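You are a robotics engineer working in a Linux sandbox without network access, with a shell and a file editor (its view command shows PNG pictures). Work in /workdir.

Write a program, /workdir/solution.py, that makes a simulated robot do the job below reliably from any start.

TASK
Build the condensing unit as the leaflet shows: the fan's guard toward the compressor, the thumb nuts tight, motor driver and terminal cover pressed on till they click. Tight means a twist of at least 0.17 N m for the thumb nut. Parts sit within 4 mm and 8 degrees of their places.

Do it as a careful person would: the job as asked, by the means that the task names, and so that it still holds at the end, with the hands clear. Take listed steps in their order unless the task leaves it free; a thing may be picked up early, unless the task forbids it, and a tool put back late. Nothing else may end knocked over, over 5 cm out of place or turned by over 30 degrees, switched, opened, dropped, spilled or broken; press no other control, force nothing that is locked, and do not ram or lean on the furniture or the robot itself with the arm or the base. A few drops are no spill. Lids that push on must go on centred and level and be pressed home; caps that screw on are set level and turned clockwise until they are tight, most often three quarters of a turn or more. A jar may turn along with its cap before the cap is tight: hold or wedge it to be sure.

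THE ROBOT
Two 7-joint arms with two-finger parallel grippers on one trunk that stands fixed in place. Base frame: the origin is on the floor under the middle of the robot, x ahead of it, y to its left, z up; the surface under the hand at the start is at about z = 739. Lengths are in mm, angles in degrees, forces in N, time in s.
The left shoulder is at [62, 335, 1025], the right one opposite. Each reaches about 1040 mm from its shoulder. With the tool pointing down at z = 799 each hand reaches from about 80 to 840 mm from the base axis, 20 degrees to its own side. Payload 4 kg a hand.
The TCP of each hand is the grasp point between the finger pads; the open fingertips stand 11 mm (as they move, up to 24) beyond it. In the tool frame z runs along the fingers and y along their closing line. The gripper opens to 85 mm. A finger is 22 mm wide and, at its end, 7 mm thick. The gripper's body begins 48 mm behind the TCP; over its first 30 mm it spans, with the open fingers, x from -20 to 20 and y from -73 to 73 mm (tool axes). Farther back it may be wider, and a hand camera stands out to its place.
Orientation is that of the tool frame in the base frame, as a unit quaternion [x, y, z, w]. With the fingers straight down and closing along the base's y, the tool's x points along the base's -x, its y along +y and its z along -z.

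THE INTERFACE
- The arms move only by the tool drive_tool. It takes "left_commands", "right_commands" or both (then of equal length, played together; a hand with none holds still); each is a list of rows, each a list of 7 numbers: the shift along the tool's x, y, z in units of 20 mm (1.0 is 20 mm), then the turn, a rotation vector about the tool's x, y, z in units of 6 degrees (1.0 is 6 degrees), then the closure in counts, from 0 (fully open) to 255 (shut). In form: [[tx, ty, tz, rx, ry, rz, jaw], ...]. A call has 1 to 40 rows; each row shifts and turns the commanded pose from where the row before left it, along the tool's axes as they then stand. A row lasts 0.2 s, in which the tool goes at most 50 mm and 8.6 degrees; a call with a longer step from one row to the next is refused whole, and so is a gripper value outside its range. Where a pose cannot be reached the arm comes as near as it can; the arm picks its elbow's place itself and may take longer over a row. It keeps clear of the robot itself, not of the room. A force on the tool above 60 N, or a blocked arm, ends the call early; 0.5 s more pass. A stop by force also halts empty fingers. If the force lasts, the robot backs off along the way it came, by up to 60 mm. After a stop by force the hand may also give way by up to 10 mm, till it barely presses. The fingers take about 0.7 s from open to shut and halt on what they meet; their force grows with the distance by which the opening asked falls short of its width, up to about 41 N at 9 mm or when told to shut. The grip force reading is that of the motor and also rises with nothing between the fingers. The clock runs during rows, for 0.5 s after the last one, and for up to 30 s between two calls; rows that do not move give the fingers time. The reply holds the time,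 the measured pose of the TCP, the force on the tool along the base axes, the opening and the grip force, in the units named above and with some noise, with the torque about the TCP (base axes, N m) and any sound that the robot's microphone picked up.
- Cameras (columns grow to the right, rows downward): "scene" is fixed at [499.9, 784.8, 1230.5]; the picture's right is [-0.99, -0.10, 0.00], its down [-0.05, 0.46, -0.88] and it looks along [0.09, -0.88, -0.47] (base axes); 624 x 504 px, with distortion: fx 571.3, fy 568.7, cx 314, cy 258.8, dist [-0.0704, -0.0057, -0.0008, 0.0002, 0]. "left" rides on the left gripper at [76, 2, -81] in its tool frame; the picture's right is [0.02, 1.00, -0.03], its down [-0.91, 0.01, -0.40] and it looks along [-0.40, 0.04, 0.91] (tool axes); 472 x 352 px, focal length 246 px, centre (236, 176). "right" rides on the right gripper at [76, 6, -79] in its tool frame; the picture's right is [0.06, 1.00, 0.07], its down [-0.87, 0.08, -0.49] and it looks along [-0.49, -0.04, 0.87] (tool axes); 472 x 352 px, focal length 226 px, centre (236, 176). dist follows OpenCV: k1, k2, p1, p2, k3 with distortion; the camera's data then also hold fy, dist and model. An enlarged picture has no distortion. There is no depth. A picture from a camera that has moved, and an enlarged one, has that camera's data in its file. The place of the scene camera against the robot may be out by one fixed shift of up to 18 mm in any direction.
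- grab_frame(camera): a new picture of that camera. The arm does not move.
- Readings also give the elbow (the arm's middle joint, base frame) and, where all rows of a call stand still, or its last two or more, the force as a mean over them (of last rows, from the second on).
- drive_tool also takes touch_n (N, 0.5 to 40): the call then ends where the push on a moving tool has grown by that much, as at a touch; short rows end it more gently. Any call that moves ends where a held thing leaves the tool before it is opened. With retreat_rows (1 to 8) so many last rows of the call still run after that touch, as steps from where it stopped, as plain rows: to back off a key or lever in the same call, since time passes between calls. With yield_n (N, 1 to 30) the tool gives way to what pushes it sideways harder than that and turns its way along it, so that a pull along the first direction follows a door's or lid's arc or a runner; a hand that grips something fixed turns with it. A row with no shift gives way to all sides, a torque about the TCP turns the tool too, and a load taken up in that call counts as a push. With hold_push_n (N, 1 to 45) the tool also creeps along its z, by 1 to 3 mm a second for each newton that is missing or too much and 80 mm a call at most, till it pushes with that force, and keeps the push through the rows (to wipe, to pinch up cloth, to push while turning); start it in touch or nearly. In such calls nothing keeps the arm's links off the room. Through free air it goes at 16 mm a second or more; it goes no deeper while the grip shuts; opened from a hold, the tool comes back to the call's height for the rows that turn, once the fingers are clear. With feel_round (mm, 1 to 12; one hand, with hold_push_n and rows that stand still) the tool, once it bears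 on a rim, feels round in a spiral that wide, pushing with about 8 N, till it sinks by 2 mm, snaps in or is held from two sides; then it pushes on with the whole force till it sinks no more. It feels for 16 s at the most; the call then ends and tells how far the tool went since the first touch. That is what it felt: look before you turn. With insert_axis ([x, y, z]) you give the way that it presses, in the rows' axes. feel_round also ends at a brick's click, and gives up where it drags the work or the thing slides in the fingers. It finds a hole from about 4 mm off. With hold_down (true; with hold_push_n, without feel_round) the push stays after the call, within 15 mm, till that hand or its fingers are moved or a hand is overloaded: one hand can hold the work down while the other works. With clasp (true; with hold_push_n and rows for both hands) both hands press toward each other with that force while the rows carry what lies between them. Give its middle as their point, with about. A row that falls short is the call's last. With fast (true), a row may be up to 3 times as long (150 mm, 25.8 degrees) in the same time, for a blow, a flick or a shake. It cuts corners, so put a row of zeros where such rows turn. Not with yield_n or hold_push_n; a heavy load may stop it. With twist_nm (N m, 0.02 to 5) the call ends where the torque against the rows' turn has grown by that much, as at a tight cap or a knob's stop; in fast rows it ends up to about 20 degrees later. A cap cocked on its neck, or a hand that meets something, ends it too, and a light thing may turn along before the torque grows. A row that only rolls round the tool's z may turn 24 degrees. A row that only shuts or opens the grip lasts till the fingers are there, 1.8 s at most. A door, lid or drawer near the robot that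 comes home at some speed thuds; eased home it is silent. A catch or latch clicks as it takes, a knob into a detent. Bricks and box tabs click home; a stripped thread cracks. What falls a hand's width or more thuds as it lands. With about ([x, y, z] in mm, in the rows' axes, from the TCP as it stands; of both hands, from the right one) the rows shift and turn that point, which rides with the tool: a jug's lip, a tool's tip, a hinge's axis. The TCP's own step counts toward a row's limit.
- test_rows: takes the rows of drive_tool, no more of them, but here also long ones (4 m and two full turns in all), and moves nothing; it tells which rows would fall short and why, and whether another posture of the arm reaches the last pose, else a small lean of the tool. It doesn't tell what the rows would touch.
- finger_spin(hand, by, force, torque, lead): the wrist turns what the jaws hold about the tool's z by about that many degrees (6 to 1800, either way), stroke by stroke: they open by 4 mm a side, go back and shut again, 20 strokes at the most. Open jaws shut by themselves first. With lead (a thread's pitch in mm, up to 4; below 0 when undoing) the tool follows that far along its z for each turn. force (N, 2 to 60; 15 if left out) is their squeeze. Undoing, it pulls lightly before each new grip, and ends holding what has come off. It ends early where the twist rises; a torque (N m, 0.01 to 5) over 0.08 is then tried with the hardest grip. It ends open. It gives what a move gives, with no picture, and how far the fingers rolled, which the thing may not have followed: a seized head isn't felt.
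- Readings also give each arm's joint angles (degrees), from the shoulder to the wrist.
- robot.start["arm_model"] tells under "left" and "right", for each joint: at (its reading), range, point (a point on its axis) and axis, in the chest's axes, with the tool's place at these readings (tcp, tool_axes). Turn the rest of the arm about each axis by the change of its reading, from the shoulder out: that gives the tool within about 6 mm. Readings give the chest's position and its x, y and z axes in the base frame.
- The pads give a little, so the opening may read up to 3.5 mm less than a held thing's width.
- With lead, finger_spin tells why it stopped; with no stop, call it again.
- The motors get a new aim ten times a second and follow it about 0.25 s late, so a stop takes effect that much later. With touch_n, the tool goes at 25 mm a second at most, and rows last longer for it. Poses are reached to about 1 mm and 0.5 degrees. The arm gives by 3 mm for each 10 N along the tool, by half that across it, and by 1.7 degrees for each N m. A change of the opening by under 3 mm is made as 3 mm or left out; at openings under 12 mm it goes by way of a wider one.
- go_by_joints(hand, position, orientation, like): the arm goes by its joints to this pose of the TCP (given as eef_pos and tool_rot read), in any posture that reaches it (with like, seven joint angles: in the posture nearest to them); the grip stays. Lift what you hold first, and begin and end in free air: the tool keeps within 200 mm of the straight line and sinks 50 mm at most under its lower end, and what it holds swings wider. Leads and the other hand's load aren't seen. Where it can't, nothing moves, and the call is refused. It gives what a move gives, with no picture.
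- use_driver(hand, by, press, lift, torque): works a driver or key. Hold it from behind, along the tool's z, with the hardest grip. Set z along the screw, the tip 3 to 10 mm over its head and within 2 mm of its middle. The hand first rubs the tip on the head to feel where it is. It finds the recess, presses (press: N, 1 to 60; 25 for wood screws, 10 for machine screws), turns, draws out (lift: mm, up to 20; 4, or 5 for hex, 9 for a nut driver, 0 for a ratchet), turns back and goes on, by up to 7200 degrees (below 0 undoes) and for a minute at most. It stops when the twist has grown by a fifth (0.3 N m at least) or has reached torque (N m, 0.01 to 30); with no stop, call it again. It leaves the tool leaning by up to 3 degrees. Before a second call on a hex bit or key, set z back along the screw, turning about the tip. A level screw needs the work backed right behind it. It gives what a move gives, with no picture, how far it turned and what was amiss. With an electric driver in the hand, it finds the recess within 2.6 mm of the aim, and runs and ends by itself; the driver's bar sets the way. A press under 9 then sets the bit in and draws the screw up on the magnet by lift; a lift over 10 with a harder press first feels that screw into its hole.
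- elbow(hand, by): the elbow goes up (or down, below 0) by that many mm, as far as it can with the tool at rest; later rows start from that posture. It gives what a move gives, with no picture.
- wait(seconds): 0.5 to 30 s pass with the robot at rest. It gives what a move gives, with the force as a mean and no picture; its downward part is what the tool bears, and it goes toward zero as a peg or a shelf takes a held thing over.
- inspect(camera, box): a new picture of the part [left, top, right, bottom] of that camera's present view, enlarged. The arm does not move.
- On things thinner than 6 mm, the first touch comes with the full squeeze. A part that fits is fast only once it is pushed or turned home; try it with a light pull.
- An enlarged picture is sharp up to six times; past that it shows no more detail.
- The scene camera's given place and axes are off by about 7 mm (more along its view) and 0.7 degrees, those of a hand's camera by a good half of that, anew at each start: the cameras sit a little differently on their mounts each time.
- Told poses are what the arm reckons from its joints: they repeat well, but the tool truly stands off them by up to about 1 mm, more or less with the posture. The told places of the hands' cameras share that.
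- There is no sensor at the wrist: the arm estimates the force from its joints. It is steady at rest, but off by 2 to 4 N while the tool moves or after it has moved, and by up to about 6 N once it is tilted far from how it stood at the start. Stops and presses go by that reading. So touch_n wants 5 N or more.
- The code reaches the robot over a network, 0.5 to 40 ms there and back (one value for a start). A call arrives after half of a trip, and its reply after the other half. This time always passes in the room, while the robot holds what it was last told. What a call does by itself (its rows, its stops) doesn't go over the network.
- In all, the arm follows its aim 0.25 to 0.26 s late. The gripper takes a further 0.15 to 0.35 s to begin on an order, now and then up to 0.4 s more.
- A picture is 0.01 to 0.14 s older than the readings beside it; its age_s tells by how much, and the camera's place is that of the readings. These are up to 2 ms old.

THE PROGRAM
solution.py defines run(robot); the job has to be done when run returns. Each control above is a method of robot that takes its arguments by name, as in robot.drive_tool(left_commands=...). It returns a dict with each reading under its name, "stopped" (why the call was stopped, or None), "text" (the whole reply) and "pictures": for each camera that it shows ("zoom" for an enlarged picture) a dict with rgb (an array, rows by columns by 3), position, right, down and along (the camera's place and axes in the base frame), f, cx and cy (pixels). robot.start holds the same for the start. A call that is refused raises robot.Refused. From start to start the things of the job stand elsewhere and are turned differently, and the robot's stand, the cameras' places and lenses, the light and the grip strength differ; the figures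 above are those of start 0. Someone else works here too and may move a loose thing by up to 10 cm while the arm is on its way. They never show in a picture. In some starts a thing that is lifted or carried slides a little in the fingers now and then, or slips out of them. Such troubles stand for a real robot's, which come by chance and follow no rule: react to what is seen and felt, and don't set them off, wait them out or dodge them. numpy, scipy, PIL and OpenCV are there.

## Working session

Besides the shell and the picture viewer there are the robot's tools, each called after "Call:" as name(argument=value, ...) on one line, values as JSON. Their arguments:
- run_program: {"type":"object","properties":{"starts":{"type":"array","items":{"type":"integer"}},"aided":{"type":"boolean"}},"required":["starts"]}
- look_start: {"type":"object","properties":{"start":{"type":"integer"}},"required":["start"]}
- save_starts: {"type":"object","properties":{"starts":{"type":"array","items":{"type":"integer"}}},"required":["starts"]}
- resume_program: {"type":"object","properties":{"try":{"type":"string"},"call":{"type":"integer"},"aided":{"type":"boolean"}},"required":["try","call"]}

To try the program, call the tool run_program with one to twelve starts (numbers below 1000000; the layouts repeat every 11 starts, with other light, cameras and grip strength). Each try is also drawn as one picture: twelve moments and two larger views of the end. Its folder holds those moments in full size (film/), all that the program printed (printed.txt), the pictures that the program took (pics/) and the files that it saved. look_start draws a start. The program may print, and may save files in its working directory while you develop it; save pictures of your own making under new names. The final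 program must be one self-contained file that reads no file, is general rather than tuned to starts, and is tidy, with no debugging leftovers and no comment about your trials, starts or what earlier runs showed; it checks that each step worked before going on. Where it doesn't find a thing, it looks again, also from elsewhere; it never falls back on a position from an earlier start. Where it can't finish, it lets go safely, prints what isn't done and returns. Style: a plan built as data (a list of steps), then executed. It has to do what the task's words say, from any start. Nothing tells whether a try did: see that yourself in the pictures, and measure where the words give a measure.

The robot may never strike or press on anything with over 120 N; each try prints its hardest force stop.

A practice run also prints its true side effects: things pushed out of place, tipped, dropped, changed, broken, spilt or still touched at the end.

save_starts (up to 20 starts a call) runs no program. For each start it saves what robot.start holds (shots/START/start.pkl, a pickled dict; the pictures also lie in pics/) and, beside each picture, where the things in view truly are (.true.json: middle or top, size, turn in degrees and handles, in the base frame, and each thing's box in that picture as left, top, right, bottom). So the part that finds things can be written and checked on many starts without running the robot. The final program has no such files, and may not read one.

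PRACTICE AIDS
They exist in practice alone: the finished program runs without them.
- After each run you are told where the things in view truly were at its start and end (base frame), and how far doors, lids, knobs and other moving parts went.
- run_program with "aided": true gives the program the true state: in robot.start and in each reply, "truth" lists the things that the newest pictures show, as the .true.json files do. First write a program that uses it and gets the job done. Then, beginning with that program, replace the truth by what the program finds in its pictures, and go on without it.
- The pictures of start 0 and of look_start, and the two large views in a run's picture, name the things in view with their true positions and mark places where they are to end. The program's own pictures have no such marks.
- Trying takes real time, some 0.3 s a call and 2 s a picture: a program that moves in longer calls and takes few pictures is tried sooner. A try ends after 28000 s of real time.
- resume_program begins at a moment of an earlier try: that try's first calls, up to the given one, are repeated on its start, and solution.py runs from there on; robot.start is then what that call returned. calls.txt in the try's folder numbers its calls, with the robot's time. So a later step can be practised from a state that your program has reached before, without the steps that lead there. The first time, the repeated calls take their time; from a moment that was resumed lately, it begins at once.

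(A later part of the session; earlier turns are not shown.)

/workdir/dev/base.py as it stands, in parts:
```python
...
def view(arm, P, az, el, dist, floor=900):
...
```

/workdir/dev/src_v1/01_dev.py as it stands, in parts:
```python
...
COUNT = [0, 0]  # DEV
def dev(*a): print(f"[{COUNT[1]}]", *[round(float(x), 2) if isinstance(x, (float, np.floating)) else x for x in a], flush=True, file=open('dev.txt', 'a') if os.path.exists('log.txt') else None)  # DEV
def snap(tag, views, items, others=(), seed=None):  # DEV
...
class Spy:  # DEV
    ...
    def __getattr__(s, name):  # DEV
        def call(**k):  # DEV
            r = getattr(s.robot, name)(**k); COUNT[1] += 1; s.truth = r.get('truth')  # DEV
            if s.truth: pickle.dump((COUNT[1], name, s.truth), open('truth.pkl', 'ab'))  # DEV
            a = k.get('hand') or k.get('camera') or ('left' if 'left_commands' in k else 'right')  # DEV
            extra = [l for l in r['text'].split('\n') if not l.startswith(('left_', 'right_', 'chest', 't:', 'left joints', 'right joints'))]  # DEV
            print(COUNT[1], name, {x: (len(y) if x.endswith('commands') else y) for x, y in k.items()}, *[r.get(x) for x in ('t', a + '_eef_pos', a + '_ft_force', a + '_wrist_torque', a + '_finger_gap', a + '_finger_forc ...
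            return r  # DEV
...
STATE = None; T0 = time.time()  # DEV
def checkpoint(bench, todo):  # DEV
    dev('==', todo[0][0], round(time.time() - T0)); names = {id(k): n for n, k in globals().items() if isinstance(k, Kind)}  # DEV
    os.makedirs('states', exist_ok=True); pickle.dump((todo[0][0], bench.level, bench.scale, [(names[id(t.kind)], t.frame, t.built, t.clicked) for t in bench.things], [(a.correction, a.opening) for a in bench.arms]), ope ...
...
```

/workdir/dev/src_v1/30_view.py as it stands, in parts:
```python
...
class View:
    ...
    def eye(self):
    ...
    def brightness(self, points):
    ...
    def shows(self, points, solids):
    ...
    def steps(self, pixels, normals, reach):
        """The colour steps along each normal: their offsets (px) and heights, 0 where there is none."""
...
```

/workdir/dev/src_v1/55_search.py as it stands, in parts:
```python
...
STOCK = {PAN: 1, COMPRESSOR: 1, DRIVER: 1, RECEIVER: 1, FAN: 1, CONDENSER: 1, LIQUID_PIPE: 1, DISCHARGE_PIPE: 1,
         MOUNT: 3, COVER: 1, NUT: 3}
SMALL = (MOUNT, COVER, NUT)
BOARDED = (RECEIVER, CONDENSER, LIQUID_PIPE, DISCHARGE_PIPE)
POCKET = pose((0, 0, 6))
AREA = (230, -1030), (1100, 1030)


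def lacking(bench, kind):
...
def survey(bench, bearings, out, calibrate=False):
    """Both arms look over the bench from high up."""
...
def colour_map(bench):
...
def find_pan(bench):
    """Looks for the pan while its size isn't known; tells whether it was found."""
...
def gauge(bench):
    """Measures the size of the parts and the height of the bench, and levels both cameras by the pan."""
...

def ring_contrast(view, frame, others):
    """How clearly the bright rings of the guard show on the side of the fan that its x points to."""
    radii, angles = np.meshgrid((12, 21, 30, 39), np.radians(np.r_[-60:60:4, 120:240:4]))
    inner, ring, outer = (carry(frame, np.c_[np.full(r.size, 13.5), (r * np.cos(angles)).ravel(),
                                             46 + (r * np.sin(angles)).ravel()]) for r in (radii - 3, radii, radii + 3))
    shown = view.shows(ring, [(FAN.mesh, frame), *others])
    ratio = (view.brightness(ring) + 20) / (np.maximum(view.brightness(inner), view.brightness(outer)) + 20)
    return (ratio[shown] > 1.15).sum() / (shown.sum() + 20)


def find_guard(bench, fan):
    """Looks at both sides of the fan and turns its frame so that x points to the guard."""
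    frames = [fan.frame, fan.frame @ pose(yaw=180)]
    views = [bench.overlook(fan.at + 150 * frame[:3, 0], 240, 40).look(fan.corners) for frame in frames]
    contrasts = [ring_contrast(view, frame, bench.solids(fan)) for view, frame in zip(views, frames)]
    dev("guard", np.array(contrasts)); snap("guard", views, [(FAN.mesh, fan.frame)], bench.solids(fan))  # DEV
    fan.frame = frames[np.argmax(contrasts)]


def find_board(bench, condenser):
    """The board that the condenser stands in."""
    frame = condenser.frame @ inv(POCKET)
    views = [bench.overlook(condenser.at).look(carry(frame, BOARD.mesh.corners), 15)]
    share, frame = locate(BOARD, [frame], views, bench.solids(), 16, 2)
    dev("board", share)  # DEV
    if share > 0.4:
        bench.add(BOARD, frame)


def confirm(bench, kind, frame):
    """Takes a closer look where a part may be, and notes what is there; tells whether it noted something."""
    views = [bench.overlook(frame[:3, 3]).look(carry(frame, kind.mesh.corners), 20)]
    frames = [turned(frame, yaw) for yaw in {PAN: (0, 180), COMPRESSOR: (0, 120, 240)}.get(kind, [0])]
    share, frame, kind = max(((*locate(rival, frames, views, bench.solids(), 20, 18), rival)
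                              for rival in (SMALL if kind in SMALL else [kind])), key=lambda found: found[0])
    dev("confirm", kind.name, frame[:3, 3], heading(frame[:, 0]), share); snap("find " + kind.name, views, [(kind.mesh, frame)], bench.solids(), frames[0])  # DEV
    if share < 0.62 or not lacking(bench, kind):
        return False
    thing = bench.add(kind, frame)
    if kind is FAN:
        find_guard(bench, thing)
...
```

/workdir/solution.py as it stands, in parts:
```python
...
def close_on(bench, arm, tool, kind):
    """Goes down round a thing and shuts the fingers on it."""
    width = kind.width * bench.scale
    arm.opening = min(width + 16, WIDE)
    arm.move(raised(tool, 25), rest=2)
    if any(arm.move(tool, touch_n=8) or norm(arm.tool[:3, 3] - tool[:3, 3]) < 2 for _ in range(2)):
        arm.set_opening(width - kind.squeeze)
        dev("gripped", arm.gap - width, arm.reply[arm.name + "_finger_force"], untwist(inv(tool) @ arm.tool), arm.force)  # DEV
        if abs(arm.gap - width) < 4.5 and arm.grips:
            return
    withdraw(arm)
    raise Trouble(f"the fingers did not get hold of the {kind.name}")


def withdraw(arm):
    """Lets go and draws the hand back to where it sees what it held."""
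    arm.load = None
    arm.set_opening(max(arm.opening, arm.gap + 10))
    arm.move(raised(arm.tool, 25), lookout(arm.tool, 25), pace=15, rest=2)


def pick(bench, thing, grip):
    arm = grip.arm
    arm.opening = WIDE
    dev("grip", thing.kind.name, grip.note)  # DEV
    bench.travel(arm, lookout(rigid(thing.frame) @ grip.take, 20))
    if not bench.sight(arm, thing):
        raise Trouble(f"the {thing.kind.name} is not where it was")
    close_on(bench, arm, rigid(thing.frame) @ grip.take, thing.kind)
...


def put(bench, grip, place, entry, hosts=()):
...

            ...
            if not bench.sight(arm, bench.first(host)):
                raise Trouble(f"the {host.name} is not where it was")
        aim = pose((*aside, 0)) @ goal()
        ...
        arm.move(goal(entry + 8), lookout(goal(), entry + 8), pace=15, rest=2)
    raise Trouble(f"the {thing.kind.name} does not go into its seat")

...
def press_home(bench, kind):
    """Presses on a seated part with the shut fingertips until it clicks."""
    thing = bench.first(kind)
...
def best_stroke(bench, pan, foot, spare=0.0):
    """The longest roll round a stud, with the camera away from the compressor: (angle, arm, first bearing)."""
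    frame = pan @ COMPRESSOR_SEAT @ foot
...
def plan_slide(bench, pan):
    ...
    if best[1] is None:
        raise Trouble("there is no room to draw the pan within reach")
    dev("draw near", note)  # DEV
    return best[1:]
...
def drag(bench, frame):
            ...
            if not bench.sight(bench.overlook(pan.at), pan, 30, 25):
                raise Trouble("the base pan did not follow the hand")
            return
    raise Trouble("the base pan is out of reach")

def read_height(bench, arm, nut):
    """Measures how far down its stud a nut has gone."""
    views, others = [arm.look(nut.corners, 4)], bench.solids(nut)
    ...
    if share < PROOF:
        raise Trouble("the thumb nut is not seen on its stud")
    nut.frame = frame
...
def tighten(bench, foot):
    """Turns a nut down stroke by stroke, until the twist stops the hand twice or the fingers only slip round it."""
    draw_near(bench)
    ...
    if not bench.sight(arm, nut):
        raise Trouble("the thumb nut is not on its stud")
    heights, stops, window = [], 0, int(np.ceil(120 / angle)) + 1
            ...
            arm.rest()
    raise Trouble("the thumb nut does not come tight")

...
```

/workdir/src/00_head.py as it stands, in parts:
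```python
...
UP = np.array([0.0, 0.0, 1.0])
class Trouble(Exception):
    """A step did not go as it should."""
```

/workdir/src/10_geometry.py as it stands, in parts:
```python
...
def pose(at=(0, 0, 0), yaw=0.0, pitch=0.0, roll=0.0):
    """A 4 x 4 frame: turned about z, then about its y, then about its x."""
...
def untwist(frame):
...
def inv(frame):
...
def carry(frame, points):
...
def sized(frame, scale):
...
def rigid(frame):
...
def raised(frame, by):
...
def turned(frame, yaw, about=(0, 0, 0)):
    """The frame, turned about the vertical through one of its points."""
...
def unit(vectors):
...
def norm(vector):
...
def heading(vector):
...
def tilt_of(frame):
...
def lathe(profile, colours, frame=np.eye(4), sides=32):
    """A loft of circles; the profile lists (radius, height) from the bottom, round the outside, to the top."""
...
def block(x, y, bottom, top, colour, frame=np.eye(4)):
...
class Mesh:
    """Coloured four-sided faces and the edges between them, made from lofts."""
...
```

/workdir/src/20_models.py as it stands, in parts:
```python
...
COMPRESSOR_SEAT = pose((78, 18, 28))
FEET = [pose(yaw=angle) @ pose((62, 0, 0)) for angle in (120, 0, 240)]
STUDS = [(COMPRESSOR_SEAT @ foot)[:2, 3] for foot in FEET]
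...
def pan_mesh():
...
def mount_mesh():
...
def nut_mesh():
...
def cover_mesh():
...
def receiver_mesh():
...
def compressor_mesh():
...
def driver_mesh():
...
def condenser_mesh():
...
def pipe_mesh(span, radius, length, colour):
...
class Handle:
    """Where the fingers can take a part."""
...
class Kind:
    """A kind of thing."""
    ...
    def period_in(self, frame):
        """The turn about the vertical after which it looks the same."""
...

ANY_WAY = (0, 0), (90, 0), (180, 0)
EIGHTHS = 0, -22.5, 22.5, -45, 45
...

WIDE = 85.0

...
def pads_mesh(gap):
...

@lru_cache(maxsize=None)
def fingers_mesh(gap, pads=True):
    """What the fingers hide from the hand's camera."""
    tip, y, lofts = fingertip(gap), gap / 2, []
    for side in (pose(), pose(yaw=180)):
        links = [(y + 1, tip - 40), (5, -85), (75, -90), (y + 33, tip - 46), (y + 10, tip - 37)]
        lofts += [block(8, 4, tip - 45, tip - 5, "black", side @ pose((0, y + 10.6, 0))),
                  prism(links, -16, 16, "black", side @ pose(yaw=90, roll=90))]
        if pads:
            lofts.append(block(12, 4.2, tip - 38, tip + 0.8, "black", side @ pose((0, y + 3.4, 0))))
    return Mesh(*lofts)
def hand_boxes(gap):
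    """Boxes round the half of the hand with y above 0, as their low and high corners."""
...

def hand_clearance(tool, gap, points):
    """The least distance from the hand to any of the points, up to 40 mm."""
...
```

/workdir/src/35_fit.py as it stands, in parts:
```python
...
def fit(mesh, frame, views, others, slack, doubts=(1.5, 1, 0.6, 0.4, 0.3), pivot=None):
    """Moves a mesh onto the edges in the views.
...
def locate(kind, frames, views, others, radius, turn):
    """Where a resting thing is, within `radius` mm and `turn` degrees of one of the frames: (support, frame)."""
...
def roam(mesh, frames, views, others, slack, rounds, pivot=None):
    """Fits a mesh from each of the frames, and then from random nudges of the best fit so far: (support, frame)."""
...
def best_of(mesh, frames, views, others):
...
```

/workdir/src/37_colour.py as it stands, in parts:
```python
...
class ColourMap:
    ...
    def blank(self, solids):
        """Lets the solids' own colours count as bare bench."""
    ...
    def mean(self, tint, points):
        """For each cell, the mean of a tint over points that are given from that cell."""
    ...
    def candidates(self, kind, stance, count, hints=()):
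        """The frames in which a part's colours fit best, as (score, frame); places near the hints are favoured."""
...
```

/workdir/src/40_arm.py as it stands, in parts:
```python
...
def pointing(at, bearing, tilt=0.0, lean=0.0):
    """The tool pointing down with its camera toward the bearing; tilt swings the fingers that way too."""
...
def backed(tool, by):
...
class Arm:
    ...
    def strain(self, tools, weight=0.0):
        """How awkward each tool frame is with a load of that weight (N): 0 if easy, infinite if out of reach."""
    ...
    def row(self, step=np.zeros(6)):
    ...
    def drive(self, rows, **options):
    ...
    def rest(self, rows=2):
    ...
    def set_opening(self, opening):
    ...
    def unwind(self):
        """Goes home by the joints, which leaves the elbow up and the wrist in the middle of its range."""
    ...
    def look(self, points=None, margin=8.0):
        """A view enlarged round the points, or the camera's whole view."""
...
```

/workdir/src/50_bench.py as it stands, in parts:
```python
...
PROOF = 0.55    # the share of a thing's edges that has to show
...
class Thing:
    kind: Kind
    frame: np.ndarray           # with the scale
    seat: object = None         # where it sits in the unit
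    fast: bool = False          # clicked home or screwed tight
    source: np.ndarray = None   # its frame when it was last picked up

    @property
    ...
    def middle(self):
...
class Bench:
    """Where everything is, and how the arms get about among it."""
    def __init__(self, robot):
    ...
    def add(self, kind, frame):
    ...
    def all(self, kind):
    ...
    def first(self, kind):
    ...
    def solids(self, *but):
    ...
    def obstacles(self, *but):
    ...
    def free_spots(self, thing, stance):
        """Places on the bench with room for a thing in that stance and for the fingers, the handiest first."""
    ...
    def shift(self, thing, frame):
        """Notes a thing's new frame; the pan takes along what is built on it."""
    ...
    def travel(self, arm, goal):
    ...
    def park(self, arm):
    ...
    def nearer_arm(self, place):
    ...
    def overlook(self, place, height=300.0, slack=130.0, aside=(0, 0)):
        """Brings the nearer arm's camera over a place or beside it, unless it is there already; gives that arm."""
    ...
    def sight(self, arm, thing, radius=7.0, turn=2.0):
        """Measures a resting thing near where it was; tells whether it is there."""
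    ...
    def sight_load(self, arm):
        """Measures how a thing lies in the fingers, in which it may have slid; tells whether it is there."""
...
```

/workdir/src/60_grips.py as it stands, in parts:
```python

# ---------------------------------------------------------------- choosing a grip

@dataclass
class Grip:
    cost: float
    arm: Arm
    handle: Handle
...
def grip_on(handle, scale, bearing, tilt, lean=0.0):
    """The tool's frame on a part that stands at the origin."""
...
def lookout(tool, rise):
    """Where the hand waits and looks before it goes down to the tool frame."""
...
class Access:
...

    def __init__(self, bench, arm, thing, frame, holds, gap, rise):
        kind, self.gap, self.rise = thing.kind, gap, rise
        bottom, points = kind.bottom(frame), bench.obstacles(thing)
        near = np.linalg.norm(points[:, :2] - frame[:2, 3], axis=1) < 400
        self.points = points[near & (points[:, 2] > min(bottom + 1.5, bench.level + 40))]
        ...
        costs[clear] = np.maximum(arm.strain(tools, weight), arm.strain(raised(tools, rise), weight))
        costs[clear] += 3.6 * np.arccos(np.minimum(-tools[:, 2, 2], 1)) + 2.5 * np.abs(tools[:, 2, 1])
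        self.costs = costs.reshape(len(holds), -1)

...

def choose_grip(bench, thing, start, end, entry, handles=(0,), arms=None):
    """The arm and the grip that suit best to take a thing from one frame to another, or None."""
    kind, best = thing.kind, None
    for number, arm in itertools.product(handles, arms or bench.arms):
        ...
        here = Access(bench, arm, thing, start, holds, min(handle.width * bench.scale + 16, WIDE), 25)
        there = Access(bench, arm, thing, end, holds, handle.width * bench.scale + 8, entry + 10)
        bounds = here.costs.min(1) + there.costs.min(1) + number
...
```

```bash
cd /workdir && cat dev/ed.py dev/notight.py dev/state.py dev/st.py && cat > /tmp/e1.py <<'EOF'
exec(open('/workdir/dev/ed.py').read())
import re
# ---- models
f='/workdir/src/20_models.py'
s=open(f).read()
a=s.index('@lru_cache(maxsize=None)\ndef hand_points'); b=s.index('def hand_clearance')
s=s[:a]+'''@lru_cache(maxsize=None)
def hand_points(gap, spacing=40):
    """Points all over the hand."""
    grids = [[np.linspace(low, high, int((high - low) / spacing) + 2) for low, high in box]
             for box in hand_boxes(gap).transpose(1, 2, 0)[1:]]
    return np.r_[np.unique(pads_mesh(gap).quads.reshape(-1, 3), axis=0),
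                 [(x, side * y, z) for grid in grids for x, y, z, side in itertools.product(*grid, (1, -1))]]


'''+s[b:]
a=s.index('ANY_WAY = '); b=s.index('WIDE = 85.0')
s=s[:a]+'''UPRIGHT, ON_SIDE, UPSIDE_DOWN = (0, 0), (90, 0), (180, 0)
EIGHTHS = 0, -22.5, 22.5, -45, 45

PAN = Kind("base pan", pan_mesh(), 360)
BOARD = Kind("parts board", Mesh(block(90, 120, 0, 15, "wood")), 180)
MOUNT = Kind("mount", mount_mesh(), 0,
             handles=(Handle((0, 0, 11), 27, 8, squeeze=5), Handle((0, 0, 8), 16, 4, leans=(90,), squeeze=5)),
             rests=(UPRIGHT, ON_SIDE), flip=180)
NUT = Kind("thumb nut", nut_mesh(), 0,
           handles=(Handle((0, 0, 12), 24.5, 8), Handle((0, 0, 7), 24.5, 6.5), Handle((0, 0, 8), 16, 5, leans=(90,))),
           rests=(UPRIGHT, ON_SIDE, UPSIDE_DOWN, (45, 0)))
COVER = Kind("terminal cover", cover_mesh(), 0,
             handles=(Handle((0, 0, 13), 25.3, 7), Handle((0, 0, 6), 25.3, 8), Handle((0, 0, 9), 18, 4, leans=(90,))),
             rests=(UPRIGHT, ON_SIDE, UPSIDE_DOWN))
COMPRESSOR = Kind("compressor", compressor_mesh(), 360,
                  handles=(Handle((0, 0, 66), 56, 14, (*range(15, 106, 15), *range(195, 286, 15))),),
                  rests=(UPRIGHT, (102, 180), (102, 300), (92, 45), (92, 75)),
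                  pegs=tuple(foot[:3, 3] for foot in FEET), weight=7)
DRIVER = Kind("motor driver", driver_mesh(), 180,
              handles=(Handle((0, 0, 30), 26, 14), Handle((0, 0, 22), 70, 9, (90,))),
              rests=(UPRIGHT, ON_SIDE, (90, 90), UPSIDE_DOWN), pegs=((-35, 0, 0), (35, 0, 0)))
FAN = Kind("fan", Mesh(block(12.5, 46, 0, 92, "black")), 360,
           handles=(Handle((0, 0, 78), 25, 18, (90, 270)),),
           rests=(UPRIGHT, ON_SIDE), pegs=((0, -46, 0), (0, 46, 0)), flip=90)
RECEIVER = Kind("receiver", receiver_mesh(), 0, handles=(Handle((0, 0, 84), 40, 12),), rests=(UPRIGHT, ON_SIDE))
CONDENSER = Kind("condenser", condenser_mesh(), 180,
                 handles=(Handle((0, 0, 107), 18, 12, (90,)), Handle((0, 60, 124), 15.2, 6.5, (0, 180))),
                 rests=(UPRIGHT, ON_SIDE), pegs=((0, -60, 0), (0, 60, 0)))
LIQUID_PIPE = Kind("liquid pipe", pipe_mesh(91.4, 10.9, 20, "black"), 180,
                   handles=(Handle((0, 0, 34), 21, 14, leans=EIGHTHS), Handle((45.7, 0, 11), 7.5, 6, (0, 180))),
                   rests=((90, 90),), pegs=((-45.7, 0, 0), (45.7, 0, 0)))
DISCHARGE_PIPE = Kind("discharge pipe", pipe_mesh(179.3, 8.9, 28, "copper"), 180,
                      handles=(Handle((0, 0, 34), 17.5, 14, leans=EIGHTHS), Handle((89.65, 0, 11), 7.5, 6, (0, 180))),
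                      rests=((90, 90),), pegs=((-89.65, 0, 0), (89.65, 0, 0)))

'''+s[b:]
open(f,'w').write(s)

# ---- bench
f='/workdir/src/50_bench.py'
s=open(f).read()
s=s.replace('''    frame: np.ndarray           # with the scale
    seat: object = None         # where it sits in the unit
    fast: bool = False          # clicked home or screwed tight
    source: np.ndarray = None   # its frame when it was last picked up
''','''    frame: np.ndarray       # with the scale
    seat: object = None     # where it sits in the unit
    fast: bool = False      # clicked home or screwed tight
    fallen: bool = False    # it left the fingers unseen
''')
open(f,'w').write(s)

# ---- grips
f='/workdir/src/60_grips.py'
s=open(f).read()
s=s.replace('''    def __init__(self, bench, arm, thing, frame, holds, gap, rise):
        kind, self.gap, self.rise = thing.kind, gap, rise
        bottom, points = kind.bottom(frame), bench.obstacles(thing)
''','''    def __init__(self, bench, arm, thing, frame, holds, gap, rise, beside=()):
        kind, self.gap, self.rise = thing.kind, gap, rise
        bottom, points = kind.bottom(frame), np.concatenate([bench.obstacles(thing), *beside])
''')
s=s.replace('''        costs[clear] += 3.6 * np.arccos(np.minimum(-tools[:, 2, 2], 1)) + 2.5 * np.abs(tools[:, 2, 1])
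''','''        if bottom < bench.level + MEETING - 30:
            costs[clear] += 3.6 * np.arccos(np.minimum(-tools[:, 2, 2], 1)) + 2.5 * np.abs(tools[:, 2, 1])
''')
s=s.replace('''choosing a grip

''','''choosing a grip

MEETING = 220   # the height over the bench at which one hand gives a part to the other


''')
s=s.replace('''def choose_grip(bench, thing, start, end, entry, handles=(0,), arms=None):
    """The arm and the grip that suit best to take a thing from one frame to another, or None."""
''','''def choose_grip(bench, thing, start, end, entry=10, handles=(0,), arms=None, beside=()):
    """The arm and the grip that suit best to take a thing from one frame to another, or None.

    beside lists further sets of points that the hand has to keep clear of at the end.
    """
''')
s=s.replace("handle.width * bench.scale + 8, entry + 10)","handle.width * bench.scale + 8, entry + 10, beside)")
open(f,'w').write(s)

# ---- search
f='/workdir/src/55_search.py'
s=open(f).read()
a=s.index('def ring_contrast')
s=s[:a]+'''def ring_contrast(view, frame, others):
    """How clearly the bright rings of the guard show on the side of the fan that its x points to; 0.25 if unseen."""
    radii, angles = np.meshgrid((12, 21, 30, 39), np.radians(np.r_[-60:60:4, 120:240:4]))
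    inner, ring, outer = (carry(frame, np.c_[np.full(r.size, 13.5), (r * np.cos(angles)).ravel(),
                                             46 + (r * np.sin(angles)).ravel()]) for r in (radii - 3, radii, radii + 3))
    shown = view.shows(ring, [(FAN.mesh, frame), *others])
    ratio = (view.brightness(ring) + 20) / (np.maximum(view.brightness(inner), view.brightness(outer)) + 20)
    return ((ratio[shown] > 1.15).sum() + 5) / (shown.sum() + 20)


def find_guard(bench, fan):
    """Looks at both sides of the fan and turns its frame so that x points to the guard."""
    frames = [fan.frame, fan.frame @ pose(yaw=180)]
    views = [bench.overlook(fan.middle + 150 * frame[:3, 0], 240, 40).look(fan.corners) for frame in frames]
    contrasts = [ring_contrast(view, frame, bench.solids(fan)) for view, frame in zip(views, frames)]
    dev("guard", np.array(contrasts)); snap("guard", views, [(FAN.mesh, fan.frame)], bench.solids(fan))  # DEV
    fan.frame = frames[np.argmax(contrasts)]


def find_board(bench, condenser):
    """The board that the condenser stands in."""
    frame = condenser.frame @ inv(POCKET)
    views = [bench.overlook(condenser.at).look(carry(frame, BOARD.mesh.corners), 15)]
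    share, frame = locate(BOARD, [frame], views, bench.solids(), 16, 2)
    dev("board", share)  # DEV
    if share > 0.4:
        bench.add(BOARD, frame)


def note_find(bench, share, frame, kind):
    if share > 0.62 and lacking(bench, kind):
        thing = bench.add(kind, frame)
        if kind is FAN:
            find_guard(bench, thing)
        if kind is CONDENSER and not bench.all(BOARD):
            find_board(bench, thing)


def rivals(kind):
    return SMALL if kind in SMALL else [kind]


def as_laid_out(bench, kind):
    return [kind.stance(bench.scale) @ (POCKET if kind in BOARDED else np.eye(4))]


def any_way(bench, kind):
    """The stances in which a part may have come to rest: on the bench, or on the pan or the board."""
    return [raised(kind.stance(bench.scale, *rest), floor) for rest in {UPRIGHT, *kind.rests} for floor in (0, 12)]


def glance(bench, kind, frame):
    """Takes a closer look where a part seems to stand as it was laid out, and notes what is there."""
    views = [bench.overlook(frame[:3, 3]).look(carry(frame, kind.mesh.corners), 20)]
    frames = [turned(frame, yaw) for yaw in ((0, 120, 240) if kind is COMPRESSOR else [0])]
    best = max(((*locate(rival, frames, views, bench.solids(), 20, 18), rival) for rival in rivals(kind)),
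               key=itemgetter(0))
    dev("glance", best[2].name, best[1][:3, 3], heading(best[1][:, 0]), best[0]); snap("find " + best[2].name, views, [(best[2].mesh, best[1])], bench.solids(), frames[0])  # DEV
    note_find(bench, *best)


def settled(bench, kind, frame):
    """A frame that is nearly upright, or nearly on a floor, made just so."""
    if tilt_of(frame) < 4:
        frame = sized(pose(carry(frame, kind.mesh.middle), heading(frame[:, 0])), bench.scale) @ pose(-kind.mesh.middle)
    rise = min(bench.level + bench.scale * np.array(FLOORS) - kind.bottom(frame), key=abs)
    return raised(frame, rise) if rise > -3 else frame


def work_out(bench, kind, place, frames, views):
    """How a part lies near a place, in one of the frames or any other way: (support, frame)."""
    others = bench.solids()
    stances = [pose((*place[:2], bench.level)) @ stance for stance in any_way(bench, kind)]
    found = [locate(kind, [frame], views, others, 24, turn) for group, turn in ((frames, 8), (stances, 180))
             for frame in group]
    seeds = [frame for _, frame in sorted(found, key=itemgetter(0))[-4:]]
    share, frame = roam(kind.mesh, seeds, views, others, (4, 4, 5, 7, 7, 5), 12)
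    if share < 0.8:
        share, frame = roam(kind.mesh, [frame], views, others, (7, 7, 8, 14, 14, 10), 60)
    return share, settled(bench, kind, frame)


def examine(bench, kind, frame):
    """Looks from three sides where a part may have come to rest, at or under a frame, and notes what is there."""
    place, radius = carry(frame, kind.mesh.middle), norm(kind.mesh.high - kind.mesh.middle)
    frames = [raised(frame, -drop) for drop in np.arange(0, min(kind.bottom(frame) - bench.level + 4, 90), 9)]
    ring = lathe([(radius + 15, 0)], "", pose((*place[:2], bench.level)), 8)[0][0]
    region = np.concatenate([ring, *[carry(frame, kind.mesh.corners) for frame in frames]])
    views = [bench.overlook(place, 240, 40, aside).look(region) for aside in SIDES]
    best = max(((*work_out(bench, rival, place, frames, views), rival) for rival in rivals(kind)), key=itemgetter(0))
    dev("examine", kind.name, place, "->", best[2].name, carry(best[1], best[2].mesh.middle), "tilt", tilt_of(best[1]), "bottom", best[2].bottom(best[1]) - bench.level, "support", best[0]); snap("examine " + best[2].name, views, [(best[2].mesh, best[1])], bench.solids(), frame)  # DEV
    note_find(bench, *best)


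def search(bench, stances, check):
    """Checks for all that is lacking, where the arms' views show its colours."""
    colours = colour_map(bench)
    for kind in STOCK:
        if lacking(bench, kind):
            colours.blank(bench.solids(*bench.all(BOARD)))
            hints = [thing.at for thing in bench.things if {kind, thing.kind} <= {BOARD, *BOARDED} and not thing.seat]
            count, places = 3 + 2 * lacking(bench, kind), []
            found = [one for stance in stances(bench, kind)
                     for one in colours.candidates(kind, stance, count, hints * (check is glance))]
            for _, frame in sorted(found, key=itemgetter(0), reverse=True):
                place = carry(frame, kind.mesh.middle)
                known = [*places, *[thing.middle for thing in bench.things if thing.kind not in (PAN, BOARD)]]
                if lacking(bench, kind) and len(places) < count and all(norm(place - old) > 20 for old in known):
                    dev("  colour", kind.name, place, _)  # DEV
                    places.append(place)
                    check(bench, kind, frame)


def prepare(bench):
    """Finds the pan, the measures and the parts."""
    bench.things = []
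    for arm in bench.arms:
        arm.unwind()
    survey(bench, (45, 10, -25), 500, calibrate=True)
    if not find_pan(bench):
        survey(bench, (60, 30, 0, -30), 640)
        find_pan(bench)
    gauge(bench)
    search(bench, as_laid_out, glance)


def take_stock(bench, place):
    """Checks the things round a place, and looks for what is lacking: first there, then all over the bench."""
    pan = bench.first(PAN)
    arm = bench.overlook(pan.at)
    if not bench.sight(arm, pan):
        bench.sight(arm, pan, 110, 30)
    loose = [thing for thing in bench.things if thing.kind not in (PAN, BOARD) and not thing.fast
             and not (thing.seat and thing.seat.entry > 10) and (thing.fallen or norm((thing.at - place)[:2]) < 250)]
    lost = [thing for thing in sorted(loose, key=lambda thing: thing.at[1])
            if thing.fallen or not bench.sight(bench.overlook(thing.middle), thing)]
    bench.things = [thing for thing in bench.things if thing not in lost]
    for thing in lost:
        examine(bench, thing.kind, thing.frame)
    for arm in bench.arms:
        arm.views = []
    if any(lacking(bench, kind) for kind in STOCK):
        for aside in SIDES:
            arm = bench.overlook(place, 300, 40, aside)
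            arm.views.append(arm.look())
        search(bench, any_way, examine)
    if any(lacking(bench, kind) for kind in STOCK):
        survey(bench, (55, 30, 5, -25), 600)
        search(bench, any_way, examine)
'''
s=s.replace('''POCKET = pose((0, 0, 6))
''','''POCKET = pose((0, 0, 6))
FLOORS = 0, 6, 12, 15   # the bench, the board's pockets, the pan, the board
SIDES = (-70, -130), (60, 0), (-70, 130)
''')
open(f,'w').write(s)
EOF
python3 /tmp/e1.py
cat > src/70_skills.py <<'EOF'


# ---------------------------------------------------------------- taking and letting go

def withdraw(arm):
    """Lets go and draws the hand back to where it sees what it held."""
    arm.load = None
    arm.set_opening(max(arm.opening, arm.gap + 10))
    arm.move(backed(arm.tool, 25), lookout(arm.tool, 25), pace=15, rest=2)


def reach_for(bench, thing, grip):
    """Brings the open hand over a thing, and measures it from there."""
    grip.arm.opening = WIDE
    dev("grip", thing.kind.name, grip.note)  # DEV
    bench.travel(grip.arm, lookout(rigid(thing.frame) @ grip.take, 20))
    if not bench.sight(grip.arm, thing):
        raise Trouble(f"the {thing.kind.name} is not where it was")


def grasp(bench, thing, grip):
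    """Goes down round a thing and shuts the fingers on it."""
    reach_for(bench, thing, grip)
    arm, tool, width = grip.arm, rigid(thing.frame) @ grip.take, grip.handle.width * bench.scale
    arm.opening = min(width + 16, WIDE)
    arm.move(backed(tool, 25), rest=2)
    if any(arm.move(tool, touch_n=8) or norm(arm.tool[:3, 3] - tool[:3, 3]) < 2 for _ in range(2)):
        arm.set_opening(width - grip.handle.squeeze)
        dev("gripped", arm.gap - width, arm.reply[arm.name + "_finger_force"], untwist(inv(tool) @ arm.tool), arm.force)  # DEV
        if abs(arm.gap - width) < 4.5 and arm.grips:
            return
    withdraw(arm)
    raise Trouble(f"the fingers did not get hold of the {thing.kind.name}")


def check_load(bench, arm):
    if not (arm.grips and bench.sight_load(arm)):
        raise Trouble(f"the {arm.load.kind.name} has slipped")


def pick(bench, thing, grip):
    grasp(bench, thing, grip)
    arm, clear = grip.arm, thing.at[2] + 20
    arm.take(thing)
    arm.move(raised(arm.tool, 25), pace=10, rest=2)
    for _ in range(5 if thing.kind.weight else 0):
        if thing.at[2] < clear and not arm.reply["stopped"]:    # too heavy this far out
            dev("heavy", thing.at[2] - clear + 20)  # DEV
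            arm.move(pose(25 * unit((arm.shoulder - thing.at) * (1, 1, 0))) @ arm.tool, pace=10, rest=2)
    check_load(bench, arm)


def lower(arm, aim):
    """Goes down to the aim, or until the load is stopped; gives how far it stays above the aim."""
    for force, past in ((7, 2), (10, 3)):
        if arm.tool[2, 3] - aim[2, 3] > 1.5:
            arm.move(raised(aim, -past), pace=4, touch_n=force)
            dev("  down", (arm.reply["stopped"] or "")[:60], arm.tool[:3, 3] - aim[:3, 3], arm.force)  # DEV
    return arm.tool[2, 3] - aim[2, 3]


def lay(arm, frame):
    """Lowers the load to a frame on the bench that it is over, and lets go."""
    aim = raised(frame @ inv(arm.hold), -1)
    arm.move(raised(aim, arm.tool[2, 3] - aim[2, 3]), pace=20)
    lower(arm, aim)
    thing = arm.load
    withdraw(arm)
    thing.frame = frame


def free_hands(bench):
    """Sets down on a free spot what a hand still holds."""
    for arm in bench.arms:
        thing = arm.load
        if thing:
            arm.rest()
            stance = pose(-np.r_[thing.middle[:2], thing.kind.bottom(thing.frame)]) @ thing.frame
            frames = [pose(spot) @ stance for spot in bench.free_spots(thing, stance)]
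            for frame in [frame for frame in frames if arm.strain(frame @ inv(arm.hold))[0] < 8][:3]:
                with suppress(Trouble):
                    if arm.load and arm.grips:
                        bench.travel(arm, raised(frame @ inv(arm.hold), 35))
                        lay(arm, frame)
            if arm.load and arm.grips:
                lay(arm, raised(thing.frame, bench.level - thing.kind.bottom(thing.frame)))
            arm.load, thing.fallen = None, True


# ---------------------------------------------------------------- parts that lie badly

def plan_move(bench, thing, start, rest, suits, count=8):
    """A grip that brings a part to rest like that on a free spot, and its frame there, which has to suit; or None."""
    kind = thing.kind
    stance = kind.stance(bench.scale, *rest)
    for spot in bench.free_spots(thing, stance)[:count]:
        frames = [pose(spot, yaw) @ stance for yaw in np.arange(0, kind.period_in(stance) or 1, 30)]
        moves = [(choose_grip(bench, thing, start, frame, handles=range(len(kind.handles))), frame) for frame in frames]
        for grip, frame in sorted(filter(itemgetter(0), moves), key=lambda move: move[0].cost):
            if suits(frame):
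                return grip, frame @ grip.turn
    return None


def move_part(bench, thing, move):
    if not move:
        raise Trouble(f"the hands can't move the {thing.kind.name} as it lies")
    grip, frame = move
    pick(bench, thing, grip)
    bench.travel(grip.arm, raised(frame @ inv(grip.arm.hold), 25))
    check_load(bench, grip.arm)
    lay(grip.arm, frame)
    if not bench.sight(grip.arm, thing):
        raise Trouble(f"the {thing.kind.name} did not stay where it was set down")


def plan_hand_over(bench, thing, start, seat):
    """The grips with which one hand takes a part up and the other to its seat, and the frame between; or None."""
    plans = []
    for (giver, taker), yaw in itertools.product(itertools.permutations(bench.arms), (0, -25, 25)):
        meeting = sized(pose((560, 0, bench.level + MEETING), yaw, roll=45 * giver.side), bench.scale)
        taking = choose_grip(bench, thing, meeting, seat.frame(bench), seat.entry, arms=[taker])
        if taking:
            tool = rigid(meeting) @ taking.take
            hand = [carry(stage, hand_points(gap, 10))
                    for stage, gap in ((tool, 40), (lookout(tool, 20), 85), (lookout(tool, 70), 85))]
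            giving = choose_grip(bench, thing, start, meeting, -10, (1,), [giver], hand)
            plans += [(giving, taking, meeting)] if giving else []
    return min(plans, key=lambda plan: plan[0].cost + plan[1].cost, default=None)


def hand_over(bench, thing, giving, taking, meeting):
    giver, taker = giving.arm, taking.arm
    pick(bench, thing, giving)
    bench.travel(giver, meeting @ giving.turn @ inv(giver.hold))
    check_load(bench, giver)
    thing.frame = thing.frame @ inv(giving.turn)
    giver.take(thing)
    bench.travel(taker, backed(rigid(thing.frame) @ taking.take, 200))
    grasp(bench, thing, taking)
    taker.take(thing)
    giver.load = None
    giver.set_opening(giver.gap + 12)
    giver.move(backed(giver.tool, 25), backed(giver.tool, 200), pace=20)
    check_load(bench, taker)


def fetch(bench, thing, seat):
    """Gets a part into a hand that can seat it, first moving it or standing it up if need be; gives the grip."""
    def direct(frame):
        upright = min(tilt_of(frame @ turn) for turn in kind.turns) < (20 if stands else 50)
        return upright and choose_grip(bench, thing, frame, seat.frame(bench), seat.entry)

    def onward(frame, count=2):
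        if stands:
            return plan_move(bench, thing, frame, UPRIGHT, direct, count)
        return plan_hand_over(bench, thing, frame, seat)

    kind, stands = thing.kind, UPRIGHT in thing.kind.rests
    for _ in range(4):
        grip = direct(thing.frame)
        if grip:
            pick(bench, thing, grip)
            return grip
        plan = onward(thing.frame, 8)
        if plan and not stands:
            hand_over(bench, thing, *plan)
            return plan[1]
        detours = (plan_move(bench, thing, thing.frame, rest, onward, 3) for rest in kind.rests if 45 < rest[0] < 135)
        move_part(bench, thing, plan or next(filter(None, detours), None))
    raise Trouble(f"the {kind.name} does not come to hand")


# ---------------------------------------------------------------- seating

@dataclass(eq=False)
class Seat:
    """A part's place in the unit."""
    kind: Kind
    entry: float    # how far the part goes into it
    points: list    # for each of the part's pegs: the kind of part that bears it, and where

    def frame(self, bench):
        """The frame that brings the part's pegs to the points, as they were last seen."""
        points = np.array([carry(bench.first(host).frame, point) for host, point in self.points])
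        pegs = np.array(self.kind.pegs, float)
        here, there = ((p - p.mean(0)) @ (1, 1j, 0) for p in (pegs, points))
        yaw = np.degrees(np.angle(np.vdot(here, there)))
        return sized(pose(points.mean(0), yaw), bench.scale) @ pose(-pegs.mean(0))

    def holds(self, bench, thing):
        marks = [*self.kind.pegs, self.kind.mesh.high * UP]
        wanted = carry(self.frame(bench), marks)
        return any(np.abs(carry(thing.frame @ turn, marks) - wanted).max() < 3.5 for turn in self.kind.turns)

    def part(self, bench):
        return next((thing for thing in bench.things if thing.seat is self), None)


def put(bench, grip, seat):
    """Carries the load over its seat, measures both once more, lowers it by touch and lets go."""
    arm, thing, entry = grip.arm, grip.arm.load, seat.entry * bench.scale

    def goal(rise=0.0):
        return raised(seat.frame(bench) @ grip.turn @ inv(arm.hold), rise)

    bench.travel(arm, lookout(goal(), entry + 8))
    for aside in ((0, 0), (0, 0), (1.2, 0), (-1.2, 0), (0, 1.2), (0, -1.2)):
        check_load(bench, arm)
        for host in dict(seat.points):
            if not bench.sight(arm, bench.first(host)):
                raise Trouble(f"the {host.name} is not where it was")
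        aim = pose((*aside, 0)) @ goal()
        arm.move(raised(aim, entry + 8), pace=20)
        short = lower(arm, aim)
        if not arm.grips:
            raise Trouble(f"the {thing.kind.name} has slipped")
        if short < min(entry / 2, 3):
            withdraw(arm)
            thing.frame = seat.frame(bench)
            return
        arm.move(goal(entry + 8), lookout(goal(), entry + 8), pace=15, rest=2)
    raise Trouble(f"the {thing.kind.name} does not go into its seat")


def install(bench, seat):
    """Takes a loose part and sets it in the seat."""
    loose, place = [thing for thing in bench.all(seat.kind) if not thing.seat], seat.frame(bench)[:3, 3]
    if not loose:
        raise Trouble(f"no {seat.kind.name} was found")
    thing = min(loose, key=lambda thing: norm(thing.at - place))
    if not seat.holds(bench, thing):
        grip = fetch(bench, thing, seat)
        grip.arm.clicked = False
        put(bench, grip, seat)
        if not (bench.sight(grip.arm, thing) and seat.holds(bench, thing)):
            raise Trouble(f"the {seat.kind.name} is not in its seat")
        thing.fast = grip.arm.clicked and seat.kind in (DRIVER, COVER)
    thing.seat = seat


def press_home(bench, seat):
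    """Presses on a seated part with the shut fingertips until it clicks."""
    thing = seat.part(bench)
    grip = choose_grip(bench, thing, thing.frame, thing.frame, 25)
    if not grip:
        raise Trouble(f"the {seat.kind.name} is out of reach")
    reach_for(bench, thing, grip)
    arm = grip.arm
    arm.set_opening(0)
    tips = carry(arm.tool, pads_mesh(0).quads.reshape(-1, 3))
    tip = tips[tips[:, 2] < tips[:, 2].min() + 0.5].mean(0)
    touch = pose(carry(thing.frame, seat.kind.mesh.high * UP) - tip) @ arm.tool
    arm.move(raised(touch, 12), raised(touch, 4), pace=15)
    arm.clicked = False
    for preload, force in ((0, 25), (0, 40), (6, 40)):
        if preload:
            arm.move(raised(touch, -preload), pace=3)
        arm.move(raised(touch, -50), pace=3, touch_n=force)
        dev("  press", force, arm.clicked, (arm.reply["stopped"] or "")[:60], arm.tool[:3, 3] - touch[:3, 3], arm.force)  # DEV
        arm.move(raised(touch, 4), pace=5)
        if arm.clicked:
            break
    arm.move(raised(touch, 25), pace=15)
    thing.fast = arm.clicked
    if not thing.fast:
        raise Trouble(f"the {seat.kind.name} did not click")


# ---------------------------------------------------------------- the thumb nuts

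PAN_SPREAD = 125    # how far from its middle the pan's friction acts


def best_stroke(bench, pan, stud, spare=0.0):
    """The longest roll round a stud, with the camera away from the compressor: (angle, arm, first bearing)."""
    top = carry(pan, (*stud, 63))
    bearings = heading(top - (pan @ COMPRESSOR_SEAT)[:3, 3]) + np.arange(-30, 31)
    best = 0.0, None, 0.0
    for arm in sorted(bench.arms, key=lambda arm: norm(arm.shoulder - top)):
        at = top + spare * unit((top - arm.shoulder) * (1, 1, 0))
        able = bearings[np.isfinite(arm.strain([pointing(at, bearing) for bearing in bearings]))]
        for run in np.split(able, np.flatnonzero(np.diff(able) > 1.5) + 1):
            if len(run) - 1 > best[0]:
                best = len(run) - 1, arm, run[-1]
    return best


def swept(points, way, margin):
    """Whether the pan comes near the points in any of these frames."""
    return any((np.abs(carry(inv(frame), points[::4])[:, :2]) < PAN.mesh.high[:2] + margin).all(1).any()
               for frame in way)


def trail(frame, hitch, move):
    """The frames that the pan goes through when it is drawn by one of its points, round which it can swing."""
    way = [frame]
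    for step in [np.divide(move, 6)] * 6:
        lever = carry(way[-1], hitch) - way[-1][:3, 3]
        swing = np.degrees(np.cross(lever, step)[2] / (lever @ lever + PAN_SPREAD ** 2))
        way.append(pose(step) @ turned(way[-1], swing, hitch))
    return way[1:]


def plan_slide(bench, pan):
    """The least slide that brings the studs within reach: by which mount and how far, and the parts in its way."""
    moves = sorted(((x, y, 0) for x in range(-200, 101, 10) for y in range(-195, 196, 15)), key=norm)
    loose = [thing for thing in bench.things if thing is not pan and not thing.seat]
    least, best = np.inf, None
    for move, mount in itertools.product(moves, bench.all(MOUNT)):
        way = trail(pan.frame, carry(inv(pan.frame), mount.at), move)
        if norm(move) < least and all(best_stroke(bench, way[-1], stud, 12)[0] > 40 for stud in STUDS):
            hit = [thing for thing in loose if swept(thing.points, way, 8)]
            cost = norm(move) + sum(100 if thing.kind in (*SMALL, DRIVER, FAN) else np.inf for thing in hit)
            if cost < least:
                least, best = cost, (mount, move, hit)
                note = move, np.round(carry(inv(pan.frame), mount.at)), heading(way[-1][:, 0]) - heading(pan.frame[:, 0]), [thing.kind.name for thing in hit]  # DEV
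    if not best:
        raise Trouble("there is no room to draw the pan within reach")
    dev("draw near", note)  # DEV
    return best


def draw_near(bench):
    """Slides the pan over the bench by a mount, so that a hand can stand upright over each stud."""
    pan = bench.first(PAN)
    mount, move, hit = plan_slide(bench, pan)
    hitch = carry(inv(pan.frame), mount.at)
    for thing in hit:
        def clear(frame, points=thing.kind.points):
            return not swept(carry(frame, points), trail(pan.frame, hitch, move), 30)
        move_part(bench, thing, plan_move(bench, thing, thing.frame, UPRIGHT, clear, 30))
    arm = bench.nearer_arm(mount.at + move)
    grip = choose_grip(bench, mount, mount.frame, mount.frame, arms=[arm])
    if not grip:
        raise Trouble("the base pan is out of reach")
    grasp(bench, mount, grip)
    start = arm.tool
    arm.move(pose(move) @ start, pace=6)
    bench.shift(pan, trail(pan.frame, hitch, (arm.tool - start)[:3, 3] * (1, 1, 0))[-1])
    dev("  dragged", arm.reply["stopped"], arm.force)  # DEV
    withdraw(arm)
    if not bench.sight(bench.overlook(pan.at), pan, 30, 25):
        raise Trouble("the base pan did not follow the hand")


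def read_height(bench, arm, nut):
    """Measures how far down its stud a nut has gone."""
    views, others = [arm.look(nut.corners, 4)], bench.solids(nut)
    frames = [fit(NUT.mesh, raised(nut.frame, rise), views, others, (0, 0.7, 2, 0, 0, 0, 0), (1, 0.5, 0.3),
                  pose(nut.at, heading(arm.tool[:, 0]))) for rise in (1, -1)]
    share, frame = best_of(NUT.mesh, frames, views, others)
    snap("turn", views, [(NUT.mesh, frame)], others, nut.frame)  # DEV
    if share < PROOF:
        raise Trouble("the thumb nut is not seen on its stud")
    nut.frame = frame
    return nut.at[2]


def tighten(bench, seat):
    """Turns a nut down stroke by stroke, until the twist stops the hand twice or the fingers only slip round it."""
    nut, pan, stud = seat.part(bench), bench.first(PAN), seat.points[0][1][:2]
    foot = carry(pan.frame @ COMPRESSOR_SEAT, (0, 0, 4))[2]
    angle, arm, bearing = best_stroke(bench, pan.frame, stud)
    if angle < 20:
        raise Trouble("the thumb nut is out of reach")
    width, third = NUT.handles[0].width * bench.scale, np.r_[0, 0, 0, 0, 0, angle / 3]
    arm.opening = width - 9
    stroke = [arm.row(), *[arm.row(third)] * 3]
    arm.opening = width + 8
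    stroke += [arm.row(), *[arm.row(-third)] * 3]
    take = grip_on(NUT.handles[0], bench.scale, bearing, 0)
    bench.travel(arm, pose(nut.at + 30 * UP) @ take)
    if not bench.sight(arm, nut):
        raise Trouble("the thumb nut is not on its stud")
    heights, stops, window = [], 0, int(np.ceil(120 / angle)) + 1
    while len(heights) < 30 and arm.move(pose(nut.at) @ take, pace=10, rest=2):
        heights.append(read_height(bench, arm, nut) - foot)
        stalled = len(heights) > window and heights[-1 - window] - heights[-1] < 0.8
        dev("  tighten", arm.name, angle, heights[-1], stops, stalled)  # DEV
        if heights[-1] < 2.5 and (stops >= 2 or stalled):
            nut.fast = True
            arm.move(raised(arm.tool, 30), pace=15)
            return
        if not arm.drive(stroke * 5, twist_nm=0.5):
            stops += "torque" in arm.reply["stopped"] and heights[-1] < 3
            arm.rest()
    raise Trouble("the thumb nut does not come tight")
EOF
cat > src/80_plan.py <<'EOF'


# ---------------------------------------------------------------- the plan

def is_measured(bench):
    return bench.scale is not None


def is_within_reach(bench):
    if not is_measured(bench) or sum(nut.fast for nut in bench.all(NUT)) == len(STUDS):
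        return is_measured(bench)
    return all(best_stroke(bench, bench.first(PAN).frame, stud, 3)[0] > 30 for stud in STUDS)


def is_seated(bench, seat):
    return seat.part(bench) is not None


def is_fast(bench, seat):
    return is_seated(bench, seat) and seat.part(bench).fast


def on(host, *points):
    return [(host, point) for point in points]


MOUNT_SEATS = [Seat(MOUNT, 31, on(PAN, (*stud, 12))) for stud in STUDS]
COMPRESSOR_PLACE = Seat(COMPRESSOR, 15, on(PAN, *[(*stud, 28) for stud in STUDS]))
NUT_SEATS = [Seat(NUT, 4, on(PAN, (*stud, 39.5))) for stud in STUDS]
DRIVER_SEAT = Seat(DRIVER, 8, on(PAN, (77, -76, 12), (147, -76, 12)))
COVER_SEAT = Seat(COVER, 9, on(COMPRESSOR, (11, -6, 83)))
FAN_SEAT = Seat(FAN, 18, on(PAN, (-75, -26, 12), (-75, 66, 12)))
RECEIVER_SEAT = Seat(RECEIVER, 20, on(PAN, (-22, -68, 12)))
CONDENSER_SEAT = Seat(CONDENSER, 20, on(PAN, (-109, -40, 12), (-109, 80, 12)))
LIQUID_SEAT = Seat(LIQUID_PIPE, 10, on(CONDENSER, (0, -60, 120)) + on(RECEIVER, (0, 0, 120)))
DISCHARGE_SEAT = Seat(DISCHARGE_PIPE, 10, on(CONDENSER, (0, 60, 120)) + on(COMPRESSOR, (-16, 8, 104)))

# Each step: its name, what does it, what tells that it is done, and the seat that these two are given.
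PLAN = [
    ("find the base pan and the parts", prepare, is_measured),
    *[(f"set mount {k}", install, is_seated, seat) for k, seat in enumerate(MOUNT_SEATS, 1)],
    ("bring the studs within reach", draw_near, is_within_reach),
    ("set the compressor", install, is_seated, COMPRESSOR_PLACE),
    *[(f"set thumb nut {k}", install, is_seated, seat) for k, seat in enumerate(NUT_SEATS, 1)],
    *[(f"tighten thumb nut {k}", tighten, is_fast, seat) for k, seat in enumerate(NUT_SEATS, 1)],
    ("set the motor driver", install, is_seated, DRIVER_SEAT),
    ("press the motor driver home", press_home, is_fast, DRIVER_SEAT),
    ("set the terminal cover", install, is_seated, COVER_SEAT),
    ("press the terminal cover home", press_home, is_fast, COVER_SEAT),
    ("set the fan", install, is_seated, FAN_SEAT),
    ("set the receiver", install, is_seated, RECEIVER_SEAT),
    ("set the condenser", install, is_seated, CONDENSER_SEAT),
    ("set the liquid pipe", install, is_seated, LIQUID_SEAT),
    ("set the discharge pipe", install, is_seated, DISCHARGE_SEAT),
]
ATTEMPTS = 7


def open_steps(bench):
    return [(name, action, arguments) for name, action, done, *arguments in PLAN if not done(bench, *arguments)]


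def recover(bench):
    """After a trouble: frees the hands, and looks how things stand where it happened."""
    place = max(bench.arms, key=lambda arm: norm(arm.tool - arm.home)).tool[:3, 3]
    free_hands(bench)
    if is_measured(bench):
        take_stock(bench, place)


def run(robot):
    robot = Spy(robot)  # DEV
    bench, attempts = Bench(robot), Counter()
    resume(bench)  # DEV
    while (steps := open_steps(bench)) and attempts[steps[0][0]] < ATTEMPTS:
        name, action, arguments = steps[0]
        attempts[name] += 1
        checkpoint(bench, name)  # DEV
        try:
            action(bench, *arguments)
        except (Trouble, robot.Refused) as trouble:
            print(f"Trouble with '{name}': {trouble}.")
            dev("TROUBLE", trouble); checkpoint(bench, "trouble")  # DEV
            with suppress(Trouble, robot.Refused):
                recover(bench)
    for arm in sorted(bench.arms, key=lambda arm: -norm(arm.tool - arm.home)):
        with suppress(Trouble, robot.Refused):
            bench.park(arm)
    print("Not done: " + "; ".join(name for name, *_ in steps) + "." if steps else "The condensing unit is built.")
EOF
python3 - <<'EOF'
f='/workdir/src/01_dev.py'
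s=open(f).read()
s=s[:s.index('def checkpoint')]+'''def seats(): return [s[3] for s in PLAN if len(s) > 3]  # DEV
def checkpoint(bench, name):  # DEV
    dev('==', name, round(time.time() - T0)); names = {id(k): n for n, k in globals().items() if isinstance(k, Kind)}  # DEV
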